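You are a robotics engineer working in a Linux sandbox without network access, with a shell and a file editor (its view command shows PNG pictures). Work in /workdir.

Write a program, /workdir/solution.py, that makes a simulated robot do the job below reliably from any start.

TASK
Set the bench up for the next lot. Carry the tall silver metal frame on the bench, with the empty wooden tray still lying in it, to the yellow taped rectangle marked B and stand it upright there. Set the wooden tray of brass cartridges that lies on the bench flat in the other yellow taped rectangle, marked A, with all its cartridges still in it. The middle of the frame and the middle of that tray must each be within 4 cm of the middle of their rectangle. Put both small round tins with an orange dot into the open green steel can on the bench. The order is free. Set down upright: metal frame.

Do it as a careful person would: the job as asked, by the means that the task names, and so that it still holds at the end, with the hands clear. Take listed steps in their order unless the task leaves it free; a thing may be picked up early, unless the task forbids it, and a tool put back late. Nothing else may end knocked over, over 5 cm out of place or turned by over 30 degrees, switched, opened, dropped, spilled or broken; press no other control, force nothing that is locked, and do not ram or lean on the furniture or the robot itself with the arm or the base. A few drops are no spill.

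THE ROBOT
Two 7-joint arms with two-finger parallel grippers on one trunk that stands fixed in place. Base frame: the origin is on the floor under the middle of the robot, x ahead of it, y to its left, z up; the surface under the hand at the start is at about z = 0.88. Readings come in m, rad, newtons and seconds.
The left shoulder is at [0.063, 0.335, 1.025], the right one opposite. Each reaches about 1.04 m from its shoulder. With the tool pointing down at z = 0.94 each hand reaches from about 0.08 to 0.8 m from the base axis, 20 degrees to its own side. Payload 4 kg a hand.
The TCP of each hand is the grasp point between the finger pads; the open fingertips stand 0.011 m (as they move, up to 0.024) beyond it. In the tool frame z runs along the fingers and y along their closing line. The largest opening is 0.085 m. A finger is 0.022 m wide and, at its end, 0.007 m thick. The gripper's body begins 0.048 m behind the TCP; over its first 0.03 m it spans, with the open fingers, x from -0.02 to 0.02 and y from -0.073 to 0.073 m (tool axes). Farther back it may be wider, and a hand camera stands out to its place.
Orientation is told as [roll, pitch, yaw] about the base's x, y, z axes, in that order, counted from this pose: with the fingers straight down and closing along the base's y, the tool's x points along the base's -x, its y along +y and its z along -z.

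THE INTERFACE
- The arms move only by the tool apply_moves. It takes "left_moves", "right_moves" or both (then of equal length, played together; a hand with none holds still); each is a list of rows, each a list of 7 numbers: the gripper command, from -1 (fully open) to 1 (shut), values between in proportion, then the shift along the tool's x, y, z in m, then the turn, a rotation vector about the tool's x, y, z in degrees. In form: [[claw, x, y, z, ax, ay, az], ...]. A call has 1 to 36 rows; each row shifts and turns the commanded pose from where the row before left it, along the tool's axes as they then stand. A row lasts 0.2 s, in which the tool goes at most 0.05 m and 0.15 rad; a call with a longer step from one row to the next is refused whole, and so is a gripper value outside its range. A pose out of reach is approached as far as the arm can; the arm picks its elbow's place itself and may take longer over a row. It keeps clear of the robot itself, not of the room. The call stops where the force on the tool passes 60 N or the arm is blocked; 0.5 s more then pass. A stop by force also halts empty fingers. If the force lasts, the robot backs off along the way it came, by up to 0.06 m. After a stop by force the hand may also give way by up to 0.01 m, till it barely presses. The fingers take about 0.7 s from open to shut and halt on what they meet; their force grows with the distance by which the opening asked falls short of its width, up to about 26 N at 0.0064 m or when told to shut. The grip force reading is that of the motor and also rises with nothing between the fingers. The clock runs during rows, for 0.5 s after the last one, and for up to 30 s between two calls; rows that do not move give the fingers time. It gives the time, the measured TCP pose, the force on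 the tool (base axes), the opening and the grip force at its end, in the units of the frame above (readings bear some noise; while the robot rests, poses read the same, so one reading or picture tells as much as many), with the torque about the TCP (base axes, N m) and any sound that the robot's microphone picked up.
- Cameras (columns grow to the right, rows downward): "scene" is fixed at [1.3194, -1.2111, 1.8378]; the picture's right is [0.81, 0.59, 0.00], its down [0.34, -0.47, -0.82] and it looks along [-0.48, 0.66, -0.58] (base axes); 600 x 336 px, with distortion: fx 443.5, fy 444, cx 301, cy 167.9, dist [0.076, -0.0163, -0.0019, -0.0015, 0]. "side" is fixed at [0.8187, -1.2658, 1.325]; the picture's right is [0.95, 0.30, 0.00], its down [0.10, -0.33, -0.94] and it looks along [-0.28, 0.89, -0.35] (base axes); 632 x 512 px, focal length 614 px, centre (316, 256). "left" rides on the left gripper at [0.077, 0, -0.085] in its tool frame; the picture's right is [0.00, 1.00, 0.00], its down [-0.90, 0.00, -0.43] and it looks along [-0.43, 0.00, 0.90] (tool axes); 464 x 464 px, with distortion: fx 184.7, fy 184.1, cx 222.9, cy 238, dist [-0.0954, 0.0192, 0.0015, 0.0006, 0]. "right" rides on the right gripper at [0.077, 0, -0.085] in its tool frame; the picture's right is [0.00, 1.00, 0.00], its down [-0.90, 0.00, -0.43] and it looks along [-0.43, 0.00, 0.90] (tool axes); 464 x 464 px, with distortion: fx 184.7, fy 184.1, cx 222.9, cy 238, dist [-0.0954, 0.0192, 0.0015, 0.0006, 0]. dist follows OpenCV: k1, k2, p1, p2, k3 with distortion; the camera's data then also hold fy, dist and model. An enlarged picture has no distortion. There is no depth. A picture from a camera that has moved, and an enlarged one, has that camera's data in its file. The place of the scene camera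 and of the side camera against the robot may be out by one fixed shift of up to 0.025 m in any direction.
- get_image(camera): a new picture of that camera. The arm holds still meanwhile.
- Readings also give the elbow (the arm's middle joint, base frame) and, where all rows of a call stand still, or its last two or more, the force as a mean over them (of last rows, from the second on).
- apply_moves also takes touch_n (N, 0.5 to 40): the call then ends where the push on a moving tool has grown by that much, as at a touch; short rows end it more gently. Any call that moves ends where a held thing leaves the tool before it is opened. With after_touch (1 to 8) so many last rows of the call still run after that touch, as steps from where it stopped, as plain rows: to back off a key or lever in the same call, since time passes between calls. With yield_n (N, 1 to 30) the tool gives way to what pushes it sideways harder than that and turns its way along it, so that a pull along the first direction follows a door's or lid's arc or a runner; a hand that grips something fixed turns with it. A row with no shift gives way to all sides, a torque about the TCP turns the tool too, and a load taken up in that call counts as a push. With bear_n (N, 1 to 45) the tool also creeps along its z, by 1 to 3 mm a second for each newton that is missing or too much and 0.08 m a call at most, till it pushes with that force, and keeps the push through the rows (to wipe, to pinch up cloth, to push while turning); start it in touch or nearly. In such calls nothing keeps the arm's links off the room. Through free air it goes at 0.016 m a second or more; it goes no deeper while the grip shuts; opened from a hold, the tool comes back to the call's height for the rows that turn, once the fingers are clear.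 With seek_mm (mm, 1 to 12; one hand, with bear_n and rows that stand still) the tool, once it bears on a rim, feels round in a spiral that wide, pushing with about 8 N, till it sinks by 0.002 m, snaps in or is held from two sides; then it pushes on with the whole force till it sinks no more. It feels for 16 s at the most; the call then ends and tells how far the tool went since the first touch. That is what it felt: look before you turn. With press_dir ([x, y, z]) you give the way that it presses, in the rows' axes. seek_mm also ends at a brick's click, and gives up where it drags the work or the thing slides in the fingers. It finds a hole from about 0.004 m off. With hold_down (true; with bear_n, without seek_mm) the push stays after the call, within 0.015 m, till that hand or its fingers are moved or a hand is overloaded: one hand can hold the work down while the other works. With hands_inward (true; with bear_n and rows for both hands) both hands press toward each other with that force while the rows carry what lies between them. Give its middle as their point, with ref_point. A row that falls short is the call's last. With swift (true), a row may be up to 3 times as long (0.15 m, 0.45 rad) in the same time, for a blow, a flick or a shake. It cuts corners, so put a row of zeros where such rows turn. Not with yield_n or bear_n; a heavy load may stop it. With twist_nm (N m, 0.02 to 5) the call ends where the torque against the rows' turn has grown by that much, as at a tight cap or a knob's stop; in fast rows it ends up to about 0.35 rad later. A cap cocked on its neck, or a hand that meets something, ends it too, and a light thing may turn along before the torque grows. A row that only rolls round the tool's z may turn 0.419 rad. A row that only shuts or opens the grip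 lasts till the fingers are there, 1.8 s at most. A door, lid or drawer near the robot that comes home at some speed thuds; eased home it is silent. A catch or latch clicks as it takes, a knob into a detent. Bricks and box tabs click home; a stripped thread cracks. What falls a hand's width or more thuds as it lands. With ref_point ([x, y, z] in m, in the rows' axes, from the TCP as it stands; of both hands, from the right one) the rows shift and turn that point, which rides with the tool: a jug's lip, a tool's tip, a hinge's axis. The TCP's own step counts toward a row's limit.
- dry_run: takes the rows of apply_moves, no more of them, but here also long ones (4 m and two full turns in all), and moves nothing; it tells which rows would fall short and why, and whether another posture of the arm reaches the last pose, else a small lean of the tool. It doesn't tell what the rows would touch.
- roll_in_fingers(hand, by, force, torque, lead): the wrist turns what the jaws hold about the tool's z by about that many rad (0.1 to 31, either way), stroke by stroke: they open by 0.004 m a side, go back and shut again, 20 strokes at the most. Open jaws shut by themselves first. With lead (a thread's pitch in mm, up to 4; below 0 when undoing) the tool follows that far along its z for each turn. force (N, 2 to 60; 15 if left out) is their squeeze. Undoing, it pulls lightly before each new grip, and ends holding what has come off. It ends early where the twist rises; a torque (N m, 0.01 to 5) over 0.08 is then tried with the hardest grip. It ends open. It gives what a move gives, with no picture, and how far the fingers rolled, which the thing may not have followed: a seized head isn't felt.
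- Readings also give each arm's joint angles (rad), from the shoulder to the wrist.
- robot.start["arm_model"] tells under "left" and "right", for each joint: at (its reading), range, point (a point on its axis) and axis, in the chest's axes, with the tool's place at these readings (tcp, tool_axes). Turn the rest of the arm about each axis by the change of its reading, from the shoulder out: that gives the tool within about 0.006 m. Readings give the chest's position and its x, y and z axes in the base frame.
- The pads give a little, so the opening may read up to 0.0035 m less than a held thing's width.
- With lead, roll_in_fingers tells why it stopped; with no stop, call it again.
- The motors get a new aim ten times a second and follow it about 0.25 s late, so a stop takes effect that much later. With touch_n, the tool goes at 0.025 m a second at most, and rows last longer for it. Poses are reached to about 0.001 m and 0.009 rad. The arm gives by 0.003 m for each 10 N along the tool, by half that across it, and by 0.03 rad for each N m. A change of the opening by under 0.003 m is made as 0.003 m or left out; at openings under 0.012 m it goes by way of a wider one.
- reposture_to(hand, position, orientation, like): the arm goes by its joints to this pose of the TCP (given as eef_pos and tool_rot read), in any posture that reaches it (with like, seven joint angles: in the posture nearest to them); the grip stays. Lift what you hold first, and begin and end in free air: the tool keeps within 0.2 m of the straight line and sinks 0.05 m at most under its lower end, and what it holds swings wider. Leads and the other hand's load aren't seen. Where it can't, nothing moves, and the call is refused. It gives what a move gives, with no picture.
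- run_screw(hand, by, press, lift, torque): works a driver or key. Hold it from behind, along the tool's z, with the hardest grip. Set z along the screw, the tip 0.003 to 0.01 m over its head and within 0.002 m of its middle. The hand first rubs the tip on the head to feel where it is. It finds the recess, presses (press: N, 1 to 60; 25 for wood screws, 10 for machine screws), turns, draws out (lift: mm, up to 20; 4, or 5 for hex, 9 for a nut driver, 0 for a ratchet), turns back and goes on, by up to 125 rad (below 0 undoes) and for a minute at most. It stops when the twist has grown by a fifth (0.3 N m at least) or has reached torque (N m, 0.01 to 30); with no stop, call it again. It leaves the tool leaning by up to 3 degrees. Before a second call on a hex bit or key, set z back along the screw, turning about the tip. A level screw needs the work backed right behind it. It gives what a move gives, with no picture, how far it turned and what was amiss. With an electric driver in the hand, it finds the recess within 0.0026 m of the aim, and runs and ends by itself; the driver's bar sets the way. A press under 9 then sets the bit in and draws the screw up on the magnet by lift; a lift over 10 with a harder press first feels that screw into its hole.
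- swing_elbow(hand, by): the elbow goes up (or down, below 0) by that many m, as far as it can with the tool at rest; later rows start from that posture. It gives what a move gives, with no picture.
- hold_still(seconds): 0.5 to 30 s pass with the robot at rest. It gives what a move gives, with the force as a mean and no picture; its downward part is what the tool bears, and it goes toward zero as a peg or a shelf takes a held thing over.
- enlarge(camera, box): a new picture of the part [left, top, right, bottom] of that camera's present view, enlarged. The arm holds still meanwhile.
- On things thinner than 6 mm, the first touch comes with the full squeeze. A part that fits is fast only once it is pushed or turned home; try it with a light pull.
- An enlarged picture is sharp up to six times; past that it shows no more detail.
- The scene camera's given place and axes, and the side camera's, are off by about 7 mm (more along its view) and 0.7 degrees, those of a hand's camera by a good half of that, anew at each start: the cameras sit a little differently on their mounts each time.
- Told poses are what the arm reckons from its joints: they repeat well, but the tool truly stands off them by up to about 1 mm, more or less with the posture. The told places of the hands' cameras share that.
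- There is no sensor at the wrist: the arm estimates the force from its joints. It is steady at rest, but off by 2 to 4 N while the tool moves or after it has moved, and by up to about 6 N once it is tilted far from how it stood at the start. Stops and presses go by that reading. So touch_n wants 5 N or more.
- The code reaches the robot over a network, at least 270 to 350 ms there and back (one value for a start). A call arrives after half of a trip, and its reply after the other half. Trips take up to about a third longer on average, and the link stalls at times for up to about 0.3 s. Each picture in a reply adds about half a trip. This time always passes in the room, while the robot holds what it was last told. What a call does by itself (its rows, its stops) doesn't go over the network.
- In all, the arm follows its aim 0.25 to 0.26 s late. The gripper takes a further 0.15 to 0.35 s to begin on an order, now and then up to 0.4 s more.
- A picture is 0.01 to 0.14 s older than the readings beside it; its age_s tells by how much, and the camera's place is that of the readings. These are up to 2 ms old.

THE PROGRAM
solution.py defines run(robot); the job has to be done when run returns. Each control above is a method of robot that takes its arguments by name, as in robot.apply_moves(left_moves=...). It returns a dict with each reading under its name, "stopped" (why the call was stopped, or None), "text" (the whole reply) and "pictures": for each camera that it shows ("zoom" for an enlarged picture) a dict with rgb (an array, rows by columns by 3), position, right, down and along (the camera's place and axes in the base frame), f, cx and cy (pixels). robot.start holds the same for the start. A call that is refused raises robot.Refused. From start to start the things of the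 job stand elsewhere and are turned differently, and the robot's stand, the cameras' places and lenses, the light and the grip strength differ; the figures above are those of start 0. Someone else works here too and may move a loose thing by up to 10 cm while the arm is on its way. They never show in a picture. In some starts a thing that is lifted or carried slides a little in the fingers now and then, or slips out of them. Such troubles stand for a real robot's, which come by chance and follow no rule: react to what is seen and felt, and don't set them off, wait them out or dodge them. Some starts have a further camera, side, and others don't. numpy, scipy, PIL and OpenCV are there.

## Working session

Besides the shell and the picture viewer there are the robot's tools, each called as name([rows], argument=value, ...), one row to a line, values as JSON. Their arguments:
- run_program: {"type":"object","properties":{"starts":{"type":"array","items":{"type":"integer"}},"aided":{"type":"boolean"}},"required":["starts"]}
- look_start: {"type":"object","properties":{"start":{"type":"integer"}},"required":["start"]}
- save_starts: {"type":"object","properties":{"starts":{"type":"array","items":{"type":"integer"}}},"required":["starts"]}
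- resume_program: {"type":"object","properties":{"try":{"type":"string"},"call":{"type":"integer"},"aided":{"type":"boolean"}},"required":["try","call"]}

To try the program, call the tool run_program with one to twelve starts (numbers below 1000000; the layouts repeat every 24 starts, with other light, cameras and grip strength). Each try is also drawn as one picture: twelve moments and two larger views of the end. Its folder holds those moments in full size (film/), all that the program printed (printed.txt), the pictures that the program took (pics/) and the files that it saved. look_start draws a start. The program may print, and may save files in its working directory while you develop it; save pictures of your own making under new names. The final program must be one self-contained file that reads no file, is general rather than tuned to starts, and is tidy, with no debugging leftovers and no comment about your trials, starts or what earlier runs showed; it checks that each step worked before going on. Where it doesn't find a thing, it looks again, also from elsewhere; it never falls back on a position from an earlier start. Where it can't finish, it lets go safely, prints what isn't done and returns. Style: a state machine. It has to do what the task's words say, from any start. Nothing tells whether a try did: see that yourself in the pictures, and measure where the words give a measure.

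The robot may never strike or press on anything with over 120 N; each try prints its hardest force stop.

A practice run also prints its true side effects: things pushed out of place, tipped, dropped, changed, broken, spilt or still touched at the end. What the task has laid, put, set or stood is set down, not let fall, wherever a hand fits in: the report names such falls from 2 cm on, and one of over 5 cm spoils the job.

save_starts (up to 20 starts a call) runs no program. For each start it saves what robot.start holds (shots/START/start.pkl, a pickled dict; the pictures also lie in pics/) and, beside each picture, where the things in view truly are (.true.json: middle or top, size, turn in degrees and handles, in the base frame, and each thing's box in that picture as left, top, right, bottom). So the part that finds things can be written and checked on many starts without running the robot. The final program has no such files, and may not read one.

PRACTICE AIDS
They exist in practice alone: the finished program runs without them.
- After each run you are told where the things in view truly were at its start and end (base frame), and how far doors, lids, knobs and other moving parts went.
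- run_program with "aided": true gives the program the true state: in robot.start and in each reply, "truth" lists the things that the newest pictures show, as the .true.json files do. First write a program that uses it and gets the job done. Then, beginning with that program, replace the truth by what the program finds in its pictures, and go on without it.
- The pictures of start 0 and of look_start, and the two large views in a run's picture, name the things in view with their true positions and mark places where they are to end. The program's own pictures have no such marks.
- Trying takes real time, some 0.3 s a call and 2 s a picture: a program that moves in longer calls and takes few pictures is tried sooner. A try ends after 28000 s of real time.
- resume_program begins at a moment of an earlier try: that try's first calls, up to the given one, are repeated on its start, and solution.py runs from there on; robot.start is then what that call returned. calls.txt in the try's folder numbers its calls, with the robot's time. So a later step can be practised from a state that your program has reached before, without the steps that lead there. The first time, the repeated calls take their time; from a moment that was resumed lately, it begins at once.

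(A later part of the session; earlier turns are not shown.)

run_program(starts=[7,19,0], aided=true)

```text
start 7: the program ran to its end; ended at 20 s after 7 calls; force stops 0; side effects: none; picture: runs/006_start7/film.png
truly, at the start (base frame, m): metal frame middle [0.408, 0.055, 1.045], turned 10.0 degrees; taped spot B top [0.75, 0.07, 0.88], turned -90.0 degrees; part-filled wooden tray middle [0.398, -0.438, 0.893], turned -170.0 degrees; taped spot A top [0.75, -0.2, 0.88], turned -90.0 degrees; orange-dot desiccant tin middle [0.471, 0.345, 0.887], turned 64.0 degrees; orange-dot desiccant tin middle [0.446, 0.456, 0.887], turned 36.0 degrees; can lid middle [0.589, 0.308, 1.209], turned to 103.0 degrees (shut 0.0, open 103.0); can latch middle [0.597, 0.308, 1.372], turned to -0.0 degrees (shut 0.0, open 70.0); empty wooden tray middle [0.408, 0.055, 0.897], turned 10.0 degrees; brass cartridge middle [0.379, -0.332, 0.893], turned -77.0 degrees; brass cartridge middle [0.382, -0.353, 0.893], turned -77.0 degrees
truly, at the end (base frame, m): metal frame middle [0.408, 0.055, 1.045], turned 10.0 degrees; taped spot B top [0.75, 0.07, 0.88], turned -90.0 degrees; part-filled wooden tray middle [0.398, -0.438, 0.893], turned -170.0 degrees; taped spot A top [0.75, -0.2, 0.88], turned -90.0 degrees; orange-dot desiccant tin middle [0.471, 0.345, 0.887], turned 64.0 degrees; orange-dot desiccant tin middle [0.446, 0.456, 0.887], turned 36.0 degrees; can latch middle [0.597, 0.308, 1.372], turned to -0.0 degrees (shut 0.0, open 70.0); can lid middle [0.589, 0.308, 1.209], turned to 103.0 degrees (shut 0.0, open 103.0)
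truly, parts that move: can lid turns from 0 (shut) to 103 (open) degrees: 103 at the start, 103 to 103 on the way, 103 at the end; can latch turns from 0 (shut) to 70 (open) degrees: -0 at the start, -0 to -0 on the way, -0 at the end
want [-0.052 -0.264 -0.256  0.907  0.07   1.839 -0.176]
1]
right_moment: [0.21, 0.16, -0.1]
right_gripper_width: 0.0853
right_finger_force: 0.1
right_joint angles: [0.621, 0.225, -0.042, 0.925, 0.01, 1.991, 2.487]
right_elbow: [0.139, -0.2799, 1.435]
chest position: [-0.0001, 0.0001, 1.0248]
chest axes: [[1.0, 0.0, 0.0], [0.0, 1.0, 0.0], [0.0, 0.0, 1.0]]
repo t 9.1 left [0.3215, 0.2705, 1.4356] [-0.002, 0.661, 3.14] F [-1.1, 0.7, 1.2] M [0.02, -0.13, -0.33] w 0.0853 0.1 q [-0.052, -0.264, -0.255, 0.906, 0.07, 1.841, -0.175] el [-0.0509, 0.3299, 1.4309] STOP None
want [-0.051 -0.264 -0.256  0.907  0.07   1.839 -0.176]

repo t 17.8 right [0.3211, -0.2695, 1.4354] [0.0, 0.663, -3.138] F [0.8, -0.5, 0.7] M [0.24, 0.28, -0.2] w 0.0853 0.1 q [-0.065, -0.265, -0.258, 0.908, 0.061, 1.84, -0.169] el [-0.052, -0.3281, 1.43] STOP None
{'name': 'orange-dot desiccant tin', 'centre': [0.471, 0.345, 0.887], 'size': [0.052, 0.052, 0.014], 'yaw': 64.0, 'foot_top_z': [0.88, 0.894]}
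{'name': 'orange-dot desiccant tin', 'centre': [0.446, 0.456, 0.887], 'size': [0.052, 0.052, 0.014], 'yaw': 36.0, 'foot_top_z': [0.88, 0.894]}
{'name': 'can latch', 'centre': [0.597, 0.308, 1.372], 'pivot': [0.556, 0.308, 1.358], 'now': -0.0}
{'name': 'can lid', 'centre': [0.589, 0.308, 1.209], 'pivot': [0.628, 0.308, 1.061], 'now': 103.0}

start 19: the program ran to its end; ended at 20 s after 7 calls; force stops 0; side effects: none; picture: runs/006_start19/film.png
truly, at the start (base frame, m): metal frame middle [0.49, -0.019, 1.045], turned -134.0 degrees; taped spot B top [0.8, 0.07, 0.88], turned -90.0 degrees; part-filled wooden tray middle [0.594, -0.608, 0.893], turned -100.0 degrees; taped spot A top [0.8, -0.2, 0.88], turned -90.0 degrees; orange-dot desiccant tin middle [0.476, 0.182, 0.887], turned 29.0 degrees; orange-dot desiccant tin middle [0.524, 0.283, 0.887], turned 178.0 degrees; can lid middle [0.66, 0.304, 1.209], turned to 103.0 degrees (shut 0.0, open 103.0); can latch middle [0.668, 0.303, 1.372], turned to -0.0 degrees (shut 0.0, open 70.0); empty wooden tray middle [0.49, -0.019, 0.897], turned -134.0 degrees
truly, at the end (base frame, m): metal frame middle [0.49, -0.019, 1.045], turned -134.0 degrees; taped spot B top [0.8, 0.07, 0.88], turned -90.0 degrees; part-filled wooden tray middle [0.594, -0.608, 0.893], turned -100.0 degrees; taped spot A top [0.8, -0.2, 0.88], turned -90.0 degrees; orange-dot desiccant tin middle [0.476, 0.182, 0.887], turned 29.0 degrees; orange-dot desiccant tin middle [0.524, 0.283, 0.887], turned 178.0 degrees; can latch middle [0.668, 0.303, 1.372], turned to -0.0 degrees (shut 0.0, open 70.0); can lid middle [0.66, 0.304, 1.209], turned to 103.0 degrees (shut 0.0, open 103.0)
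truly, parts that move: can lid turns from 0 (shut) to 103 (open) degrees: 103 at the start, 103 to 103 on the way, 103 at the end; can latch turns from 0 (shut) to 70 (open) degrees: -0 at the start, -0 to -0 on the way, -0 at the end
want [-0.053 -0.264 -0.257  0.908  0.07   1.839 -0.177]
.2]
right_moment: [0.18, 0.23, 0.07]
right_gripper_width: 0.0851
right_finger_force: 0.1
right_joint angles: [0.567, 0.197, -0.082, 0.962, 0.017, 1.983, 2.501]
right_elbow: [0.1319, -0.291, 1.4378]
chest position: [-0.0, 0.0001, 1.0249]
chest axes: [[1.0, 0.0, 0.0], [0.0, 1.0, 0.0], [0.0, 0.0, 1.0]]
repo t 8.8 left [0.3215, 0.2704, 1.4353] [0.0, 0.661, 3.14] F [-0.8, 0.1, -0.9] M [0.06, -0.21, 0.01] w 0.0851 0.1 q [-0.079, -0.265, -0.26, 0.908, 0.052, 1.838, -0.162] el [-0.052, 0.327, 1.43] STOP None
want [-0.051 -0.264 -0.255  0.909  0.07   1.838 -0.176]

repo t 17.6 right [0.3212, -0.2706, 1.4355] [-0.002, 0.666, 3.14] F [0.9, 1.6, 1.0] M [-0.12, 0.28, -0.2] w 0.0851 0.1 q [-0.07, -0.271, -0.255, 0.915, 0.056, 1.833, -0.168] el [-0.054, -0.3278, 1.4301] STOP None
{'name': 'orange-dot desiccant tin', 'centre': [0.476, 0.182, 0.887], 'size': [0.052, 0.052, 0.014], 'yaw': 29.0, 'foot_top_z': [0.88, 0.894]}
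{'name': 'orange-dot desiccant tin', 'centre': [0.524, 0.283, 0.887], 'size': [0.052, 0.052, 0.014], 'yaw': 178.0, 'foot_top_z': [0.88, 0.894]}
{'name': 'can latch', 'centre': [0.668, 0.303, 1.372], 'pivot': [0.628, 0.307, 1.358], 'now': -0.0}
{'name': 'can lid', 'centre': [0.66, 0.304, 1.209], 'pivot': [0.7, 0.3, 1.061], 'now': 103.0}

start 0: the program ran to its end; ended at 20 s after 7 calls; force stops 0; side effects: none; picture: runs/006_start0/film.png
truly, at the start (base frame, m): metal frame middle [0.376, -0.264, 1.045], turned 88.0 degrees; taped spot B top [0.75, 0.02, 0.88], turned -90.0 degrees; part-filled wooden tray middle [0.466, -0.674, 0.893], turned 122.0 degrees; taped spot A top [0.75, -0.25, 0.88], turned -90.0 degrees; orange-dot desiccant tin middle [0.42, 0.379, 0.887], turned 87.0 degrees; orange-dot desiccant tin middle [0.33, 0.29, 0.887], turned 123.0 degrees; empty wooden tray middle [0.376, -0.264, 0.897], turned 88.0 degrees
truly, at the end (base frame, m): metal frame middle [0.376, -0.264, 1.045], turned 88.0 degrees; taped spot B top [0.75, 0.02, 0.88], turned -90.0 degrees; part-filled wooden tray middle [0.466, -0.674, 0.893], turned 122.0 degrees; taped spot A top [0.75, -0.25, 0.88], turned -90.0 degrees; orange-dot desiccant tin middle [0.42, 0.379, 0.887], turned 87.0 degrees; lot 2208 steel can top [0.874, 0.211, 0.883], turned 94.0 degrees; orange-dot desiccant tin middle [0.33, 0.29, 0.887], turned 123.0 degrees
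want [-0.052 -0.264 -0.255  0.908  0.07   1.839 -0.176]
0]
right_moment: [0.07, 0.13, -0.29]
right_gripper_width: 0.0852
right_finger_force: 0.0
right_joint angles: [0.52, 0.131, -0.066, 1.044, 0.009, 1.967, 2.559]
right_elbow: [0.1099, -0.3079, 1.4421]
chest position: [0.0, -0.0001, 1.0249]
chest axes: [[1.0, 0.0, 0.0], [0.0, 1.0, 0.0], [0.0, 0.0, 1.0]]
repo t 8.6 left [0.3215, 0.2698, 1.4357] [-0.002, 0.66, 3.138] F [-0.5, 1.0, 0.0] M [-0.14, -0.38, -0.15] w 0.0852 0.0 q [-0.033, -0.26, -0.253, 0.902, 0.082, 1.845, -0.183] el [-0.05, 0.332, 1.4309] STOP None
want [-0.052 -0.264 -0.256  0.908  0.07   1.838 -0.177]

repo t 17.5 right [0.3213, -0.2702, 1.4362] [0.004, 0.665, -3.14] F [1.0, 0.1, 0.3] M [-0.12, 0.06, -0.48] w 0.0852 0.1 q [-0.037, -0.265, -0.253, 0.908, 0.082, 1.838, -0.182] el [-0.0521, -0.331, 1.4299] STOP None
{'name': 'orange-dot desiccant tin', 'centre': [0.42, 0.379, 0.887], 'size': [0.052, 0.052, 0.014], 'yaw': 87.0, 'foot_top_z': [0.88, 0.894]}
{'name': 'lot 2208 steel can', 'top': [0.874, 0.211, 0.883], 'size': [0.15, 0.29], 'yaw': 94.0}
{'name': 'orange-dot desiccant tin', 'centre': [0.33, 0.29, 0.887], 'size': [0.052, 0.052, 0.014], 'yaw': 123.0, 'foot_top_z': [0.88, 0.894]}
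```

run_program(starts=[1,2,3,4,5,6,8,9,10,11,12,13], aided=true)

```text
start 1: the program ran to its end; ended at 21 s after 7 calls; force stops 0; side effects: none; picture: runs/007_start1/film.png
truly, at the start (base frame, m): metal frame middle [0.515, 0.041, 1.045], turned 30.0 degrees; taped spot B top [0.8, 0.07, 0.88], turned -90.0 degrees; part-filled wooden tray middle [0.643, -0.529, 0.893], turned -147.0 degrees; taped spot A top [0.8, -0.2, 0.88], turned -90.0 degrees; orange-dot desiccant tin middle [0.476, 0.313, 0.887], turned 11.0 degrees; lot 2208 steel can top [0.8, 0.31, 0.883], turned 90.0 degrees; orange-dot desiccant tin middle [0.555, 0.503, 0.887], turned 153.0 degrees; empty wooden tray middle [0.515, 0.041, 0.897], turned 30.0 degrees
truly, at the end (base frame, m): metal frame middle [0.515, 0.041, 1.045], turned 30.0 degrees; taped spot B top [0.8, 0.07, 0.88], turned -90.0 degrees; part-filled wooden tray middle [0.643, -0.529, 0.893], turned -147.0 degrees; taped spot A top [0.8, -0.2, 0.88], turned -90.0 degrees; orange-dot desiccant tin middle [0.476, 0.313, 0.887], turned 11.0 degrees; lot 2208 steel can top [0.8, 0.31, 0.883], turned 90.0 degrees; orange-dot desiccant tin middle [0.555, 0.503, 0.887], turned 153.0 degrees
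want [-0.052 -0.263 -0.257  0.907  0.07   1.84  -0.177]
.1]
right_moment: [-0.07, -0.03, -0.01]
right_gripper_width: 0.0852
right_finger_force: 0.0
right_joint angles: [0.527, 0.148, -0.077, 1.028, 0.012, 1.967, 2.541]
right_elbow: [0.1161, -0.304, 1.4411]
chest position: [-0.0, 0.0, 1.0247]
chest axes: [[1.0, 0.0, 0.0], [0.0, 1.0, 0.0], [0.0, 0.0, 1.0]]
repo t 9.1 left [0.3219, 0.2699, 1.435] [-0.002, 0.66, 3.142] F [2.9, 1.9, 0.4] M [-0.14, 0.49, -0.17] w 0.0852 0.1 q [-0.058, -0.262, -0.26, 0.906, 0.068, 1.841, -0.176] el [-0.0509, 0.3291, 1.4309] STOP None
want [-0.052 -0.263 -0.256  0.907  0.07   1.839 -0.177]

repo t 18.0 right [0.3216, -0.2702, 1.4352] [0.002, 0.662, -3.136] F [-0.6, -1.1, -1.9] M [0.1, -0.28, 0.04] w 0.0852 0.0 q [-0.072, -0.265, -0.258, 0.908, 0.056, 1.84, -0.162] el [-0.052, -0.3278, 1.43] STOP None
{'name': 'orange-dot desiccant tin', 'centre': [0.476, 0.313, 0.887], 'size': [0.052, 0.052, 0.014], 'yaw': 11.0, 'foot_top_z': [0.88, 0.894]}
{'name': 'lot 2208 steel can', 'top': [0.8, 0.31, 0.883], 'size': [0.15, 0.29], 'yaw': 90.0}
{'name': 'orange-dot desiccant tin', 'centre': [0.555, 0.503, 0.887], 'size': [0.052, 0.052, 0.014], 'yaw': 153.0, 'foot_top_z': [0.88, 0.894]}

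start 2: the program ran to its end; ended at 20 s after 7 calls; force stops 0; side effects: none; picture: runs/007_start2/film.png
truly, at the start (base frame, m): metal frame middle [0.422, 0.072, 1.045], turned 53.0 degrees; taped spot B top [0.75, 0.07, 0.88], turned -90.0 degrees; part-filled wooden tray middle [0.402, -0.443, 0.893], turned -143.0 degrees; taped spot A top [0.75, -0.2, 0.88], turned -90.0 degrees; orange-dot desiccant tin middle [0.374, 0.261, 0.887], turned -60.0 degrees; orange-dot desiccant tin middle [0.325, 0.344, 0.887], turned 74.0 degrees; empty wooden tray middle [0.422, 0.072, 0.897], turned 53.0 degrees; brass cartridge middle [0.35, -0.374, 0.893], turned -50.0 degrees; brass cartridge middle [0.337, -0.357, 0.893], turned -50.0 degrees
truly, at the end (base frame, m): metal frame middle [0.422, 0.072, 1.045], turned 53.0 degrees; taped spot B top [0.75, 0.07, 0.88], turned -90.0 degrees; part-filled wooden tray middle [0.402, -0.443, 0.893], turned -143.0 degrees; taped spot A top [0.75, -0.2, 0.88], turned -90.0 degrees; orange-dot desiccant tin middle [0.374, 0.261, 0.887], turned -60.0 degrees; lot 2208 steel can top [0.75, 0.31, 0.883], turned 90.0 degrees; orange-dot desiccant tin middle [0.325, 0.344, 0.887], turned 74.0 degrees
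want [-0.051 -0.264 -0.254  0.908  0.07   1.839 -0.176]
]
right_moment: [0.03, 0.26, 0.01]
right_gripper_width: 0.0852
right_finger_force: 0.0
right_joint angles: [0.538, 0.161, -0.08, 1.012, 0.014, 1.969, 2.532]
right_elbow: [0.1198, -0.3003, 1.44]
chest position: [-0.0001, -0.0002, 1.0248]
chest axes: [[1.0, 0.0, 0.0], [0.0, 1.0, 0.0], [0.0, 0.0, 1.0]]
repo t 8.9 left [0.3213, 0.2697, 1.4356] [0.0, 0.665, 3.138] F [-1.7, 0.2, -0.8] M [-0.08, -0.43, 0.07] w 0.0852 0.1 q [-0.08, -0.267, -0.262, 0.908, 0.051, 1.838, -0.162] el [-0.053, 0.3268, 1.43] STOP None
want [-0.053 -0.263 -0.257  0.907  0.07   1.839 -0.177]

repo t 17.7 right [0.3216, -0.2696, 1.4358] [-0.003, 0.663, 3.138] F [2.5, -0.4, -0.5] M [-0.14, 0.37, -0.29] w 0.0852 0.2 q [-0.068, -0.264, -0.262, 0.904, 0.061, 1.841, -0.175] el [-0.0512, -0.3282, 1.4309] STOP None
{'name': 'orange-dot desiccant tin', 'centre': [0.374, 0.261, 0.887], 'size': [0.052, 0.052, 0.014], 'yaw': -60.0, 'foot_top_z': [0.88, 0.894]}
{'name': 'lot 2208 steel can', 'top': [0.75, 0.31, 0.883], 'size': [0.15, 0.29], 'yaw': 90.0}
{'name': 'orange-dot desiccant tin', 'centre': [0.325, 0.344, 0.887], 'size': [0.052, 0.052, 0.014], 'yaw': 74.0, 'foot_top_z': [0.88, 0.894]}

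start 3: the program ran to its end; ended at 21 s after 7 calls; force stops 0; side effects: none; picture: runs/007_start3/film.png
truly, at the start (base frame, m): metal frame middle [0.543, 0.007, 1.045], turned 71.0 degrees; taped spot B top [0.8, 0.02, 0.88], turned -90.0 degrees; part-filled wooden tray middle [0.466, -0.415, 0.893], turned -173.0 degrees; taped spot A top [0.8, -0.25, 0.88], turned -90.0 degrees; orange-dot desiccant tin middle [0.408, 0.352, 0.887], turned 129.0 degrees; lot 2208 steel can top [0.8, 0.26, 0.883], turned 90.0 degrees; orange-dot desiccant tin middle [0.561, 0.449, 0.887], turned 72.0 degrees; brass cartridge middle [0.452, -0.308, 0.893], turned -80.0 degrees; brass cartridge middle [0.455, -0.329, 0.893], turned -80.0 degrees; brass cartridge middle [0.458, -0.351, 0.893], turned -80.0 degrees; empty wooden tray middle [0.543, 0.007, 0.897], turned 71.0 degrees; brass cartridge middle [0.461, -0.372, 0.893], turned -80.0 degrees
truly, at the end (base frame, m): metal frame middle [0.543, 0.007, 1.045], turned 71.0 degrees; taped spot B top [0.8, 0.02, 0.88], turned -90.0 degrees; part-filled wooden tray middle [0.466, -0.415, 0.893], turned -173.0 degrees; taped spot A top [0.8, -0.25, 0.88], turned -90.0 degrees; orange-dot desiccant tin middle [0.408, 0.352, 0.887], turned 129.0 degrees; lot 2208 steel can top [0.8, 0.26, 0.883], turned 90.0 degrees; orange-dot desiccant tin middle [0.561, 0.449, 0.887], turned 72.0 degrees
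want [-0.052 -0.264 -0.255  0.907  0.07   1.839 -0.176]

right_moment: [0.0, -0.01, 0.04]
right_gripper_width: 0.0851
right_finger_force: 0.0
right_joint angles: [0.503, 0.131, -0.091, 1.047, 0.014, 1.963, 2.553]
right_elbow: [0.11, -0.3089, 1.4421]
chest position: [-0.0001, -0.0001, 1.0248]
chest axes: [[1.0, 0.0, 0.0], [0.0, 1.0, 0.0], [0.0, 0.0, 1.0]]
repo t 9.1 left [0.3213, 0.2702, 1.4361] [0.0, 0.663, -3.14] F [3.4, -1.6, -0.3] M [0.14, 0.33, 0.24] w 0.0851 0.1 q [-0.082, -0.265, -0.267, 0.906, 0.056, 1.84, -0.168] el [-0.0522, 0.3259, 1.43] STOP None
want [-0.052 -0.263 -0.256  0.907  0.07   1.839 -0.177]

repo t 18.1 right [0.3218, -0.2704, 1.4358] [0.002, 0.667, -3.14] F [0.0, 0.2, -1.4] M [0.17, -0.16, 0.0] w 0.0851 0.1 q [-0.077, -0.269, -0.262, 0.911, 0.058, 1.834, -0.164] el [-0.0529, -0.327, 1.43] STOP None
{'name': 'orange-dot desiccant tin', 'centre': [0.408, 0.352, 0.887], 'size': [0.052, 0.052, 0.014], 'yaw': 129.0, 'foot_top_z': [0.88, 0.894]}
{'name': 'lot 2208 steel can', 'top': [0.8, 0.26, 0.883], 'size': [0.15, 0.29], 'yaw': 90.0}
{'name': 'orange-dot desiccant tin', 'centre': [0.561, 0.449, 0.887], 'size': [0.052, 0.052, 0.014], 'yaw': 72.0, 'foot_top_z': [0.88, 0.894]}

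start 4: the program ran to its end; ended at 20 s after 7 calls; force stops 0; side effects: none; picture: runs/007_start4/film.png
truly, at the start (base frame, m): metal frame middle [0.524, 0.021, 1.045], turned -96.0 degrees; taped spot B top [0.8, 0.07, 0.88], turned -90.0 degrees; part-filled wooden tray middle [0.615, -0.627, 0.893], turned -83.0 degrees; taped spot A top [0.8, -0.2, 0.88], turned -90.0 degrees; orange-dot desiccant tin middle [0.496, 0.243, 0.887], turned -124.0 degrees; lot 2208 steel can top [0.8, 0.31, 0.883], turned 90.0 degrees; orange-dot desiccant tin middle [0.522, 0.411, 0.887], turned -111.0 degrees; empty wooden tray middle [0.524, 0.021, 0.897], turned -96.0 degrees
truly, at the end (base frame, m): metal frame middle [0.524, 0.021, 1.045], turned -96.0 degrees; taped spot B top [0.8, 0.07, 0.88], turned -90.0 degrees; part-filled wooden tray middle [0.615, -0.627, 0.893], turned -83.0 degrees; taped spot A top [0.8, -0.2, 0.88], turned -90.0 degrees; orange-dot desiccant tin middle [0.496, 0.243, 0.887], turned -124.0 degrees; lot 2208 steel can top [0.8, 0.31, 0.883], turned 90.0 degrees; orange-dot desiccant tin middle [0.522, 0.411, 0.887], turned -111.0 degrees
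want [-0.052 -0.264 -0.256  0.907  0.07   1.84  -0.176]
, 0.3]
right_moment: [-0.05, 0.04, 0.06]
right_gripper_width: 0.0851
right_finger_force: 0.2
right_joint angles: [0.485, 0.087, -0.063, 1.096, 0.005, 1.958, 2.595]
right_elbow: [0.095, -0.318, 1.4441]
chest position: [0.0, -0.0, 1.0247]
chest axes: [[1.0, 0.0, 0.0], [0.0, 1.0, 0.0], [0.0, 0.0, 1.0]]
repo t 8.9 left [0.3216, 0.2698, 1.4362] [0.002, 0.662, 3.138] F [1.0, 1.6, 0.3] M [0.0, 0.35, -0.18] w 0.0851 0.1 q [-0.08, -0.264, -0.262, 0.902, 0.051, 1.843, -0.161] el [-0.051, 0.327, 1.431] STOP None
want [-0.052 -0.264 -0.256  0.907  0.07   1.839 -0.177]

repo t 17.9 right [0.321, -0.2699, 1.4356] [-0.002, 0.661, 3.14] F [1.4, 1.2, -0.6] M [-0.07, 0.14, 0.04] w 0.0851 0.0 q [-0.058, -0.264, -0.257, 0.906, 0.065, 1.841, -0.175] el [-0.0511, -0.3291, 1.4311] STOP None
{'name': 'orange-dot desiccant tin', 'centre': [0.496, 0.243, 0.887], 'size': [0.052, 0.052, 0.014], 'yaw': -124.0, 'foot_top_z': [0.88, 0.894]}
{'name': 'lot 2208 steel can', 'top': [0.8, 0.31, 0.883], 'size': [0.15, 0.29], 'yaw': 90.0}
{'name': 'orange-dot desiccant tin', 'centre': [0.522, 0.411, 0.887], 'size': [0.052, 0.052, 0.014], 'yaw': -111.0, 'foot_top_z': [0.88, 0.894]}

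start 5: the program ran to its end; ended at 21 s after 7 calls; force stops 0; side effects: none; picture: runs/007_start5/film.png
truly, at the start (base frame, m): metal frame middle [0.429, 0.056, 1.045], turned -134.0 degrees; taped spot B top [0.75, 0.07, 0.88], turned -90.0 degrees; part-filled wooden tray middle [0.524, -0.532, 0.893], turned -110.0 degrees; taped spot A top [0.75, -0.2, 0.88], turned -90.0 degrees; orange-dot desiccant tin middle [0.494, 0.405, 0.887], turned -12.0 degrees; lot 2208 steel can top [0.75, 0.31, 0.883], turned 90.0 degrees; orange-dot desiccant tin middle [0.367, 0.292, 0.887], turned 107.0 degrees; empty wooden tray middle [0.429, 0.056, 0.897], turned -134.0 degrees
truly, at the end (base frame, m): metal frame middle [0.429, 0.056, 1.045], turned -134.0 degrees; taped spot B top [0.75, 0.07, 0.88], turned -90.0 degrees; part-filled wooden tray middle [0.524, -0.532, 0.893], turned -110.0 degrees; taped spot A top [0.75, -0.2, 0.88], turned -90.0 degrees; orange-dot desiccant tin middle [0.494, 0.405, 0.887], turned -12.0 degrees; lot 2208 steel can top [0.75, 0.31, 0.883], turned 90.0 degrees; orange-dot desiccant tin middle [0.367, 0.292, 0.887], turned 107.0 degrees
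want [-0.053 -0.264 -0.256  0.907  0.07   1.839 -0.177]
]
right_moment: [-0.07, 0.05, 0.01]
right_gripper_width: 0.0852
right_finger_force: 0.1
right_joint angles: [0.614, 0.239, -0.065, 0.911, 0.017, 1.993, 2.47]
right_elbow: [0.1438, -0.277, 1.434]
chest position: [-0.0001, 0.0001, 1.0248]
chest axes: [[1.0, 0.0, 0.0], [0.0, 1.0, 0.0], [0.0, 0.0, 1.0]]
repo t 8.9 left [0.3216, 0.2701, 1.4359] [-0.003, 0.663, 3.136] F [0.4, -0.7, -0.8] M [-0.06, -0.08, 0.19] w 0.0852 0.1 q [-0.068, -0.264, -0.262, 0.906, 0.065, 1.841, -0.168] el [-0.0509, 0.3279, 1.431] STOP None
want [-0.052 -0.263 -0.256  0.907  0.07   1.839 -0.176]

repo t 17.6 right [0.3218, -0.27, 1.4357] [0.005, 0.663, 3.142] F [1.8, 1.3, 0.2] M [-0.06, 0.29, -0.01] w 0.0852 0.1 q [-0.065, -0.264, -0.269, 0.906, 0.073, 1.84, -0.178] el [-0.051, -0.3279, 1.431] STOP None
{'name': 'orange-dot desiccant tin', 'centre': [0.494, 0.405, 0.887], 'size': [0.052, 0.052, 0.014], 'yaw': -12.0, 'foot_top_z': [0.88, 0.894]}
{'name': 'lot 2208 steel can', 'top': [0.75, 0.31, 0.883], 'size': [0.15, 0.29], 'yaw': 90.0}
{'name': 'orange-dot desiccant tin', 'centre': [0.367, 0.292, 0.887], 'size': [0.052, 0.052, 0.014], 'yaw': 107.0, 'foot_top_z': [0.88, 0.894]}

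start 6: the program ran to its end; ended at 21 s after 7 calls; force stops 0; side effects: none; picture: runs/007_start6/film.png
truly, at the start (base frame, m): metal frame middle [0.495, 0.044, 1.045], turned -16.0 degrees; taped spot B top [0.8, 0.12, 0.88], turned -90.0 degrees; part-filled wooden tray middle [0.593, -0.445, 0.893], turned -108.0 degrees; taped spot A top [0.8, -0.15, 0.88], turned -90.0 degrees; orange-dot desiccant tin middle [0.508, 0.467, 0.887], turned 0.0 degrees; orange-dot desiccant tin middle [0.495, 0.272, 0.887], turned -47.0 degrees; empty wooden tray middle [0.495, 0.044, 0.897], turned -16.0 degrees
truly, at the end (base frame, m): metal frame middle [0.495, 0.044, 1.045], turned -16.0 degrees; taped spot B top [0.8, 0.12, 0.88], turned -90.0 degrees; part-filled wooden tray middle [0.593, -0.445, 0.893], turned -108.0 degrees; taped spot A top [0.8, -0.15, 0.88], turned -90.0 degrees; orange-dot desiccant tin middle [0.508, 0.467, 0.887], turned 0.0 degrees; lot 2208 steel can top [0.743, 0.325, 0.883], turned 95.0 degrees; orange-dot desiccant tin middle [0.495, 0.272, 0.887], turned -47.0 degrees
want [-0.052 -0.264 -0.256  0.907  0.07   1.84  -0.176]
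 0.0]
right_moment: [-0.32, -0.26, -0.02]
right_gripper_width: 0.0853
right_finger_force: 0.1
right_joint angles: [0.565, 0.202, -0.091, 0.955, 0.017, 1.984, 2.494]
right_elbow: [0.1339, -0.29, 1.437]
chest position: [-0.0, 0.0, 1.0247]
chest axes: [[1.0, 0.0, 0.0], [0.0, 1.0, 0.0], [0.0, 0.0, 1.0]]
repo t 9.0 left [0.3214, 0.2704, 1.4353] [-0.005, 0.661, 3.133] F [-1.0, 2.6, -1.3] M [-0.29, -0.17, -0.18] w 0.0853 0.0 q [-0.065, -0.264, -0.26, 0.906, 0.065, 1.841, -0.166] el [-0.051, 0.328, 1.431] STOP None
want [-0.051 -0.264 -0.256  0.907  0.07   1.839 -0.177]

repo t 17.7 right [0.3215, -0.2703, 1.4356] [-0.004, 0.661, 3.14] F [4.0, -1.5, 0.4] M [0.22, 0.53, 0.15] w 0.0853 0.0 q [-0.065, -0.265, -0.257, 0.908, 0.059, 1.84, -0.171] el [-0.052, -0.3279, 1.43] STOP None
{'name': 'orange-dot desiccant tin', 'centre': [0.508, 0.467, 0.887], 'size': [0.052, 0.052, 0.014], 'yaw': 0.0, 'foot_top_z': [0.88, 0.894]}
{'name': 'lot 2208 steel can', 'top': [0.743, 0.325, 0.883], 'size': [0.15, 0.29], 'yaw': 95.0}
{'name': 'orange-dot desiccant tin', 'centre': [0.495, 0.272, 0.887], 'size': [0.052, 0.052, 0.014], 'yaw': -47.0, 'foot_top_z': [0.88, 0.894]}

start 8: the program ran to its end; ended at 21 s after 7 calls; force stops 0; side effects: none; picture: runs/007_start8/film.png
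truly, at the start (base frame, m): metal frame middle [0.424, -0.213, 1.045], turned 4.0 degrees; taped spot B top [0.8, 0.07, 0.88], turned -90.0 degrees; part-filled wooden tray middle [0.556, -0.474, 0.893], turned 34.0 degrees; taped spot A top [0.8, -0.2, 0.88], turned -90.0 degrees; orange-dot desiccant tin middle [0.61, 0.1, 0.887], turned 46.0 degrees; orange-dot desiccant tin middle [0.462, 0.108, 0.887], turned -155.0 degrees; empty wooden tray middle [0.424, -0.213, 0.897], turned 4.0 degrees
truly, at the end (base frame, m): metal frame middle [0.424, -0.213, 1.045], turned 4.0 degrees; taped spot B top [0.8, 0.07, 0.88], turned -90.0 degrees; part-filled wooden tray middle [0.556, -0.474, 0.893], turned 34.0 degrees; taped spot A top [0.8, -0.2, 0.88], turned -90.0 degrees; orange-dot desiccant tin middle [0.61, 0.1, 0.887], turned 46.0 degrees; lot 2208 steel can top [0.8, 0.31, 0.883], turned 90.0 degrees; orange-dot desiccant tin middle [0.462, 0.108, 0.887], turned -155.0 degrees
want [-0.053 -0.264 -0.257  0.907  0.07   1.839 -0.177]
ght_moment: [-0.23, -0.21, -0.11]
right_gripper_width: 0.0852
right_finger_force: 0.0
right_joint angles: [0.485, 0.044, -0.019, 1.145, 0.002, 1.953, 2.637]
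right_elbow: [0.0781, -0.3258, 1.445]
chest position: [-0.0001, 0.0001, 1.0247]
chest axes: [[1.0, 0.0, 0.0], [0.0, 1.0, 0.0], [0.0, 0.0, 1.0]]
repo t 8.8 left [0.3211, 0.2701, 1.4353] [-0.004, 0.663, -3.142] F [-0.6, 1.7, -1.9] M [-0.16, -0.39, -0.11] w 0.0852 0.1 q [-0.086, -0.267, -0.269, 0.909, 0.056, 1.838, -0.166] el [-0.0531, 0.3261, 1.43] STOP None
want [-0.052 -0.263 -0.255  0.907  0.07   1.839 -0.176]

repo t 18.0 right [0.3217, -0.2699, 1.4361] [0.001, 0.665, -3.137] F [-0.5, -1.5, -0.1] M [0.25, 0.04, -0.08] w 0.0852 0.0 q [-0.049, -0.265, -0.253, 0.908, 0.07, 1.838, -0.173] el [-0.0519, -0.3299, 1.4301] STOP None
{'name': 'orange-dot desiccant tin', 'centre': [0.61, 0.1, 0.887], 'size': [0.052, 0.052, 0.014], 'yaw': 46.0, 'foot_top_z': [0.88, 0.894]}
{'name': 'lot 2208 steel can', 'top': [0.8, 0.31, 0.883], 'size': [0.15, 0.29], 'yaw': 90.0}
{'name': 'orange-dot desiccant tin', 'centre': [0.462, 0.108, 0.887], 'size': [0.052, 0.052, 0.014], 'yaw': -155.0, 'foot_top_z': [0.88, 0.894]}

start 9: the program ran to its end; ended at 21 s after 7 calls; force stops 0; side effects: none; picture: runs/007_start9/film.png
truly, at the start (base frame, m): metal frame middle [0.403, -0.196, 1.045], turned 36.0 degrees; taped spot B top [0.75, 0.07, 0.88], turned -90.0 degrees; part-filled wooden tray middle [0.416, -0.465, 0.893], turned 133.0 degrees; taped spot A top [0.75, -0.2, 0.88], turned -90.0 degrees; orange-dot desiccant tin middle [0.401, 0.065, 0.887], turned -149.0 degrees; orange-dot desiccant tin middle [0.377, 0.362, 0.887], turned 69.0 degrees; empty wooden tray middle [0.403, -0.196, 0.897], turned 36.0 degrees; brass cartridge middle [0.495, -0.391, 0.893], turned -134.0 degrees
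truly, at the end (base frame, m): metal frame middle [0.403, -0.196, 1.045], turned 36.0 degrees; taped spot B top [0.75, 0.07, 0.88], turned -90.0 degrees; part-filled wooden tray middle [0.416, -0.465, 0.893], turned 133.0 degrees; taped spot A top [0.75, -0.2, 0.88], turned -90.0 degrees; orange-dot desiccant tin middle [0.401, 0.065, 0.887], turned -149.0 degrees; lot 2208 steel can top [0.75, 0.31, 0.883], turned 90.0 degrees; orange-dot desiccant tin middle [0.377, 0.362, 0.887], turned 69.0 degrees
want [-0.053 -0.264 -0.256  0.907  0.07   1.839 -0.176]
8]
right_moment: [-0.04, -0.04, 0.09]
right_gripper_width: 0.0851
right_finger_force: 0.0
right_joint angles: [0.49, 0.099, -0.072, 1.082, 0.009, 1.958, 2.583]
right_elbow: [0.0991, -0.3149, 1.4441]
chest position: [0.0, 0.0001, 1.0248]
chest axes: [[1.0, 0.0, 0.0], [0.0, 1.0, 0.0], [0.0, 0.0, 1.0]]
repo t 8.6 left [0.3218, 0.2697, 1.4355] [-0.002, 0.665, 3.14] F [1.7, -0.9, 0.1] M [-0.07, 0.38, 0.15] w 0.0851 0.0 q [-0.073, -0.267, -0.262, 0.911, 0.058, 1.834, -0.166] el [-0.0528, 0.3269, 1.4298] STOP None
want [-0.051 -0.264 -0.255  0.907  0.07   1.839 -0.177]

repo t 17.6 right [0.322, -0.2702, 1.436] [0.005, 0.662, -3.14] F [0.7, -0.6, 0.5] M [0.19, 0.0, -0.01] w 0.0851 0.0 q [-0.049, -0.262, -0.258, 0.904, 0.077, 1.843, -0.18] el [-0.0501, -0.3301, 1.4309] STOP None
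{'name': 'orange-dot desiccant tin', 'centre': [0.401, 0.065, 0.887], 'size': [0.052, 0.052, 0.014], 'yaw': -149.0, 'foot_top_z': [0.88, 0.894]}
{'name': 'lot 2208 steel can', 'top': [0.75, 0.31, 0.883], 'size': [0.15, 0.29], 'yaw': 90.0}
{'name': 'orange-dot desiccant tin', 'centre': [0.377, 0.362, 0.887], 'size': [0.052, 0.052, 0.014], 'yaw': 69.0, 'foot_top_z': [0.88, 0.894]}

start 10: the program ran to its end; ended at 20 s after 7 calls; force stops 0; side effects: none; picture: runs/007_start10/film.png
truly, at the start (base frame, m): metal frame middle [0.494, -0.187, 1.045], turned -72.0 degrees; taped spot B top [0.8, 0.07, 0.88], turned -90.0 degrees; part-filled wooden tray middle [0.559, -0.465, 0.893], turned 74.0 degrees; taped spot A top [0.8, -0.2, 0.88], turned -90.0 degrees; orange-dot desiccant tin middle [0.494, 0.134, 0.887], turned 151.0 degrees; orange-dot desiccant tin middle [0.428, 0.491, 0.887], turned -164.0 degrees; can lid middle [0.632, 0.261, 1.209], turned to 103.0 degrees (shut 0.0, open 103.0); can latch middle [0.64, 0.261, 1.372], turned to -0.0 degrees (shut 0.0, open 70.0); empty wooden tray middle [0.494, -0.187, 0.897], turned -72.0 degrees
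truly, at the end (base frame, m): metal frame middle [0.494, -0.187, 1.045], turned -72.0 degrees; taped spot B top [0.8, 0.07, 0.88], turned -90.0 degrees; part-filled wooden tray middle [0.559, -0.465, 0.893], turned 74.0 degrees; taped spot A top [0.8, -0.2, 0.88], turned -90.0 degrees; orange-dot desiccant tin middle [0.494, 0.134, 0.887], turned 151.0 degrees; orange-dot desiccant tin middle [0.428, 0.491, 0.887], turned -164.0 degrees; can latch middle [0.64, 0.261, 1.372], turned to -0.0 degrees (shut 0.0, open 70.0); can lid middle [0.632, 0.261, 1.209], turned to 103.0 degrees (shut 0.0, open 103.0)
truly, parts that move: can lid turns from 0 (shut) to 103 (open) degrees: 103 at the start, 103 to 103 on the way, 103 at the end; can latch turns from 0 (shut) to 70 (open) degrees: -0 at the start, -0 to -0 on the way, -0 at the end
want [-0.053 -0.263 -0.257  0.906  0.07   1.84  -0.177]

right_moment: [0.17, -0.09, 0.04]
right_gripper_width: 0.0853
right_finger_force: 0.1
right_joint angles: [0.632, 0.201, 0.003, 0.955, -0.002, 1.986, 2.51]
right_elbow: [0.131, -0.2849, 1.4371]
chest position: [-0.0001, 0.0001, 1.0247]
chest axes: [[1.0, 0.0, 0.0], [0.0, 1.0, 0.0], [0.0, 0.0, 1.0]]
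repo t 8.7 left [0.3216, 0.2701, 1.4357] [-0.005, 0.665, 3.134] F [1.2, 1.1, 0.4] M [-0.26, 0.27, -0.22] w 0.0853 0.0 q [-0.079, -0.265, -0.265, 0.908, 0.058, 1.838, -0.162] el [-0.052, 0.327, 1.4298] STOP None
want [-0.051 -0.264 -0.255  0.907  0.07   1.839 -0.176]

repo t 17.5 right [0.3217, -0.2698, 1.436] [0.005, 0.661, -3.142] F [0.8, 0.3, -0.8] M [-0.18, -0.05, 0.0] w 0.0853 0.1 q [-0.045, -0.26, -0.262, 0.901, 0.084, 1.845, -0.183] el [-0.0499, -0.3311, 1.431] STOP None
{'name': 'orange-dot desiccant tin', 'centre': [0.494, 0.134, 0.887], 'size': [0.052, 0.052, 0.014], 'yaw': 151.0, 'foot_top_z': [0.88, 0.894]}
{'name': 'orange-dot desiccant tin', 'centre': [0.428, 0.491, 0.887], 'size': [0.052, 0.052, 0.014], 'yaw': -164.0, 'foot_top_z': [0.88, 0.894]}
{'name': 'can latch', 'centre': [0.64, 0.261, 1.372], 'pivot': [0.599, 0.26, 1.358], 'now': -0.0}
{'name': 'can lid', 'centre': [0.632, 0.261, 1.209], 'pivot': [0.671, 0.262, 1.061], 'now': 103.0}

start 11: the program ran to its end; ended at 20 s after 7 calls; force stops 0; side effects: none; picture: runs/007_start11/film.png
truly, at the start (base frame, m): metal frame middle [0.533, 0.038, 1.045], turned -28.0 degrees; taped spot B top [0.8, 0.12, 0.88], turned -90.0 degrees; part-filled wooden tray middle [0.704, -0.395, 0.893], turned 87.0 degrees; taped spot A top [0.8, -0.15, 0.88], turned -90.0 degrees; orange-dot desiccant tin middle [0.534, 0.415, 0.887], turned -152.0 degrees; orange-dot desiccant tin middle [0.481, 0.178, 0.887], turned 3.0 degrees; empty wooden tray middle [0.533, 0.038, 0.897], turned -28.0 degrees
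truly, at the end (base frame, m): metal frame middle [0.533, 0.038, 1.045], turned -28.0 degrees; taped spot B top [0.8, 0.12, 0.88], turned -90.0 degrees; part-filled wooden tray middle [0.704, -0.395, 0.893], turned 87.0 degrees; taped spot A top [0.8, -0.15, 0.88], turned -90.0 degrees; orange-dot desiccant tin middle [0.534, 0.415, 0.887], turned -152.0 degrees; lot 2208 steel can top [0.837, 0.328, 0.883], turned 86.0 degrees; orange-dot desiccant tin middle [0.481, 0.178, 0.887], turned 3.0 degrees
want [-0.053 -0.264 -0.256  0.906  0.07   1.84  -0.176]
2]
right_moment: [-0.19, 0.18, 0.01]
right_gripper_width: 0.0853
right_finger_force: 0.1
right_joint angles: [0.534, 0.157, -0.079, 1.012, 0.014, 1.972, 2.534]
right_elbow: [0.119, -0.3011, 1.4398]
chest position: [-0.0001, 0.0, 1.0246]
chest axes: [[1.0, 0.0, 0.0], [0.0, 1.0, 0.0], [0.0, 0.0, 1.0]]
repo t 8.7 left [0.3218, 0.27, 1.4349] [-0.003, 0.661, 3.138] F [1.5, -2.3, 0.5] M [0.43, 0.41, 0.25] w 0.0853 0.1 q [-0.031, -0.262, -0.251, 0.908, 0.084, 1.84, -0.183] el [-0.051, 0.332, 1.431] STOP None
want [-0.052 -0.263 -0.256  0.906  0.07   1.84  -0.176]

repo t 17.6 right [0.3218, -0.2704, 1.4353] [0.003, 0.667, -3.138] F [1.0, -0.3, -0.3] M [0.2, 0.2, 0.22] w 0.0853 0.0 q [-0.079, -0.269, -0.26, 0.915, 0.054, 1.833, -0.162] el [-0.0539, -0.3271, 1.4301] STOP None
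{'name': 'orange-dot desiccant tin', 'centre': [0.534, 0.415, 0.887], 'size': [0.052, 0.052, 0.014], 'yaw': -152.0, 'foot_top_z': [0.88, 0.894]}
{'name': 'lot 2208 steel can', 'top': [0.837, 0.328, 0.883], 'size': [0.15, 0.29], 'yaw': 86.0}
{'name': 'orange-dot desiccant tin', 'centre': [0.481, 0.178, 0.887], 'size': [0.052, 0.052, 0.014], 'yaw': 3.0, 'foot_top_z': [0.88, 0.894]}

start 12: the program ran to its end; ended at 20 s after 7 calls; force stops 0; side effects: none; picture: runs/007_start12/film.png
truly, at the start (base frame, m): metal frame middle [0.537, -0.095, 1.045], turned -54.0 degrees; taped spot B top [0.85, 0.07, 0.88], turned -90.0 degrees; part-filled wooden tray middle [0.664, -0.56, 0.893], turned 117.0 degrees; taped spot A top [0.85, -0.2, 0.88], turned -90.0 degrees; orange-dot desiccant tin middle [0.622, 0.419, 0.887], turned 116.0 degrees; lot 2208 steel can top [0.85, 0.31, 0.883], turned 90.0 degrees; orange-dot desiccant tin middle [0.445, 0.448, 0.887], turned 133.0 degrees; empty wooden tray middle [0.537, -0.095, 0.897], turned -54.0 degrees
truly, at the end (base frame, m): metal frame middle [0.537, -0.095, 1.045], turned -54.0 degrees; taped spot B top [0.85, 0.07, 0.88], turned -90.0 degrees; part-filled wooden tray middle [0.664, -0.56, 0.893], turned 117.0 degrees; taped spot A top [0.85, -0.2, 0.88], turned -90.0 degrees; orange-dot desiccant tin middle [0.622, 0.419, 0.887], turned 116.0 degrees; lot 2208 steel can top [0.85, 0.31, 0.883], turned 90.0 degrees; orange-dot desiccant tin middle [0.445, 0.448, 0.887], turned 133.0 degrees
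want [-0.052 -0.264 -0.256  0.908  0.07   1.839 -0.177]
.4]
right_moment: [0.02, -0.05, -0.03]
right_gripper_width: 0.0853
right_finger_force: 0.0
right_joint angles: [0.604, 0.202, -0.012, 0.887, 0.003, 2.049, 2.525]
right_elbow: [0.133, -0.286, 1.437]
chest position: [-0.0, 0.0001, 1.0249]
chest axes: [[1.0, 0.0, 0.0], [0.0, 1.0, 0.0], [0.0, 0.0, 1.0]]
repo t 8.8 left [0.3213, 0.2701, 1.4357] [0.002, 0.661, 3.136] F [0.1, -2.5, -2.0] M [0.23, -0.2, 0.27] w 0.0853 0.0 q [-0.077, -0.265, -0.258, 0.906, 0.051, 1.841, -0.161] el [-0.052, 0.3269, 1.43] STOP None
want [-0.051 -0.264 -0.255  0.908  0.07   1.839 -0.176]

repo t 17.6 right [0.3216, -0.27, 1.4356] [0.005, 0.665, -3.135] F [1.0, 1.0, 1.2] M [0.2, 0.2, -0.29] w 0.0853 0.0 q [-0.021, -0.264, -0.246, 0.909, 0.087, 1.838, -0.182] el [-0.0509, -0.3329, 1.431] STOP None
{'name': 'orange-dot desiccant tin', 'centre': [0.622, 0.419, 0.887], 'size': [0.052, 0.052, 0.014], 'yaw': 116.0, 'foot_top_z': [0.88, 0.894]}
{'name': 'lot 2208 steel can', 'top': [0.85, 0.31, 0.883], 'size': [0.15, 0.29], 'yaw': 90.0}
{'name': 'orange-dot desiccant tin', 'centre': [0.445, 0.448, 0.887], 'size': [0.052, 0.052, 0.014], 'yaw': 133.0, 'foot_top_z': [0.88, 0.894]}

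start 13: the program ran to its end; ended at 20 s after 7 calls; force stops 0; side effects: none; picture: runs/007_start13/film.png
truly, at the start (base frame, m): metal frame middle [0.425, 0.117, 1.045], turned -133.0 degrees; taped spot B top [0.8, 0.12, 0.88], turned -90.0 degrees; part-filled wooden tray middle [0.59, -0.437, 0.893], turned 180.0 degrees; taped spot A top [0.8, -0.15, 0.88], turned -90.0 degrees; orange-dot desiccant tin middle [0.4, 0.416, 0.887], turned 106.0 degrees; orange-dot desiccant tin middle [0.486, 0.594, 0.887], turned -3.0 degrees; empty wooden tray middle [0.425, 0.117, 0.897], turned -133.0 degrees
truly, at the end (base frame, m): metal frame middle [0.425, 0.117, 1.045], turned -133.0 degrees; taped spot B top [0.8, 0.12, 0.88], turned -90.0 degrees; part-filled wooden tray middle [0.59, -0.437, 0.893], turned 180.0 degrees; taped spot A top [0.8, -0.15, 0.88], turned -90.0 degrees; orange-dot desiccant tin middle [0.4, 0.416, 0.887], turned 106.0 degrees; lot 2208 steel can top [0.786, 0.342, 0.883], turned 85.0 degrees; orange-dot desiccant tin middle [0.486, 0.594, 0.887], turned -3.0 degrees
want [-0.051 -0.264 -0.256  0.907  0.07   1.84  -0.176]
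.6, -1.0]
right_moment: [-0.23, 0.12, 0.16]
right_gripper_width: 0.0851
right_finger_force: 0.1
right_joint angles: [0.744, 0.361, 0.0, 0.73, 0.0, 2.049, 2.398]
right_elbow: [0.173, -0.233, 1.4188]
chest position: [0.0001, -0.0, 1.0246]
chest axes: [[1.0, 0.0, 0.0], [0.0, 1.0, 0.0], [0.0, 0.0, 1.0]]
repo t 8.7 left [0.3215, 0.27, 1.4352] [0.0, 0.661, 3.138] F [1.5, 3.1, -0.9] M [-0.12, 0.06, -0.39] w 0.0851 0.1 q [-0.044, -0.264, -0.25, 0.908, 0.072, 1.84, -0.175] el [-0.0509, 0.331, 1.4311] STOP None
want [-0.052 -0.263 -0.256  0.906  0.07   1.84  -0.176]

repo t 17.2 right [0.3217, -0.2705, 1.4359] [-0.002, 0.665, 3.142] F [1.8, 0.1, -3.1] M [0.06, -0.12, 0.17] w 0.0851 0.1 q [-0.045, -0.265, -0.25, 0.909, 0.07, 1.836, -0.176] el [-0.052, -0.3299, 1.4299] STOP None
{'name': 'orange-dot desiccant tin', 'centre': [0.4, 0.416, 0.887], 'size': [0.052, 0.052, 0.014], 'yaw': 106.0, 'foot_top_z': [0.88, 0.894]}
{'name': 'lot 2208 steel can', 'top': [0.786, 0.342, 0.883], 'size': [0.15, 0.29], 'yaw': 85.0}
{'name': 'orange-dot desiccant tin', 'centre': [0.486, 0.594, 0.887], 'size': [0.052, 0.052, 0.014], 'yaw': -3.0, 'foot_top_z': [0.88, 0.894]}
```

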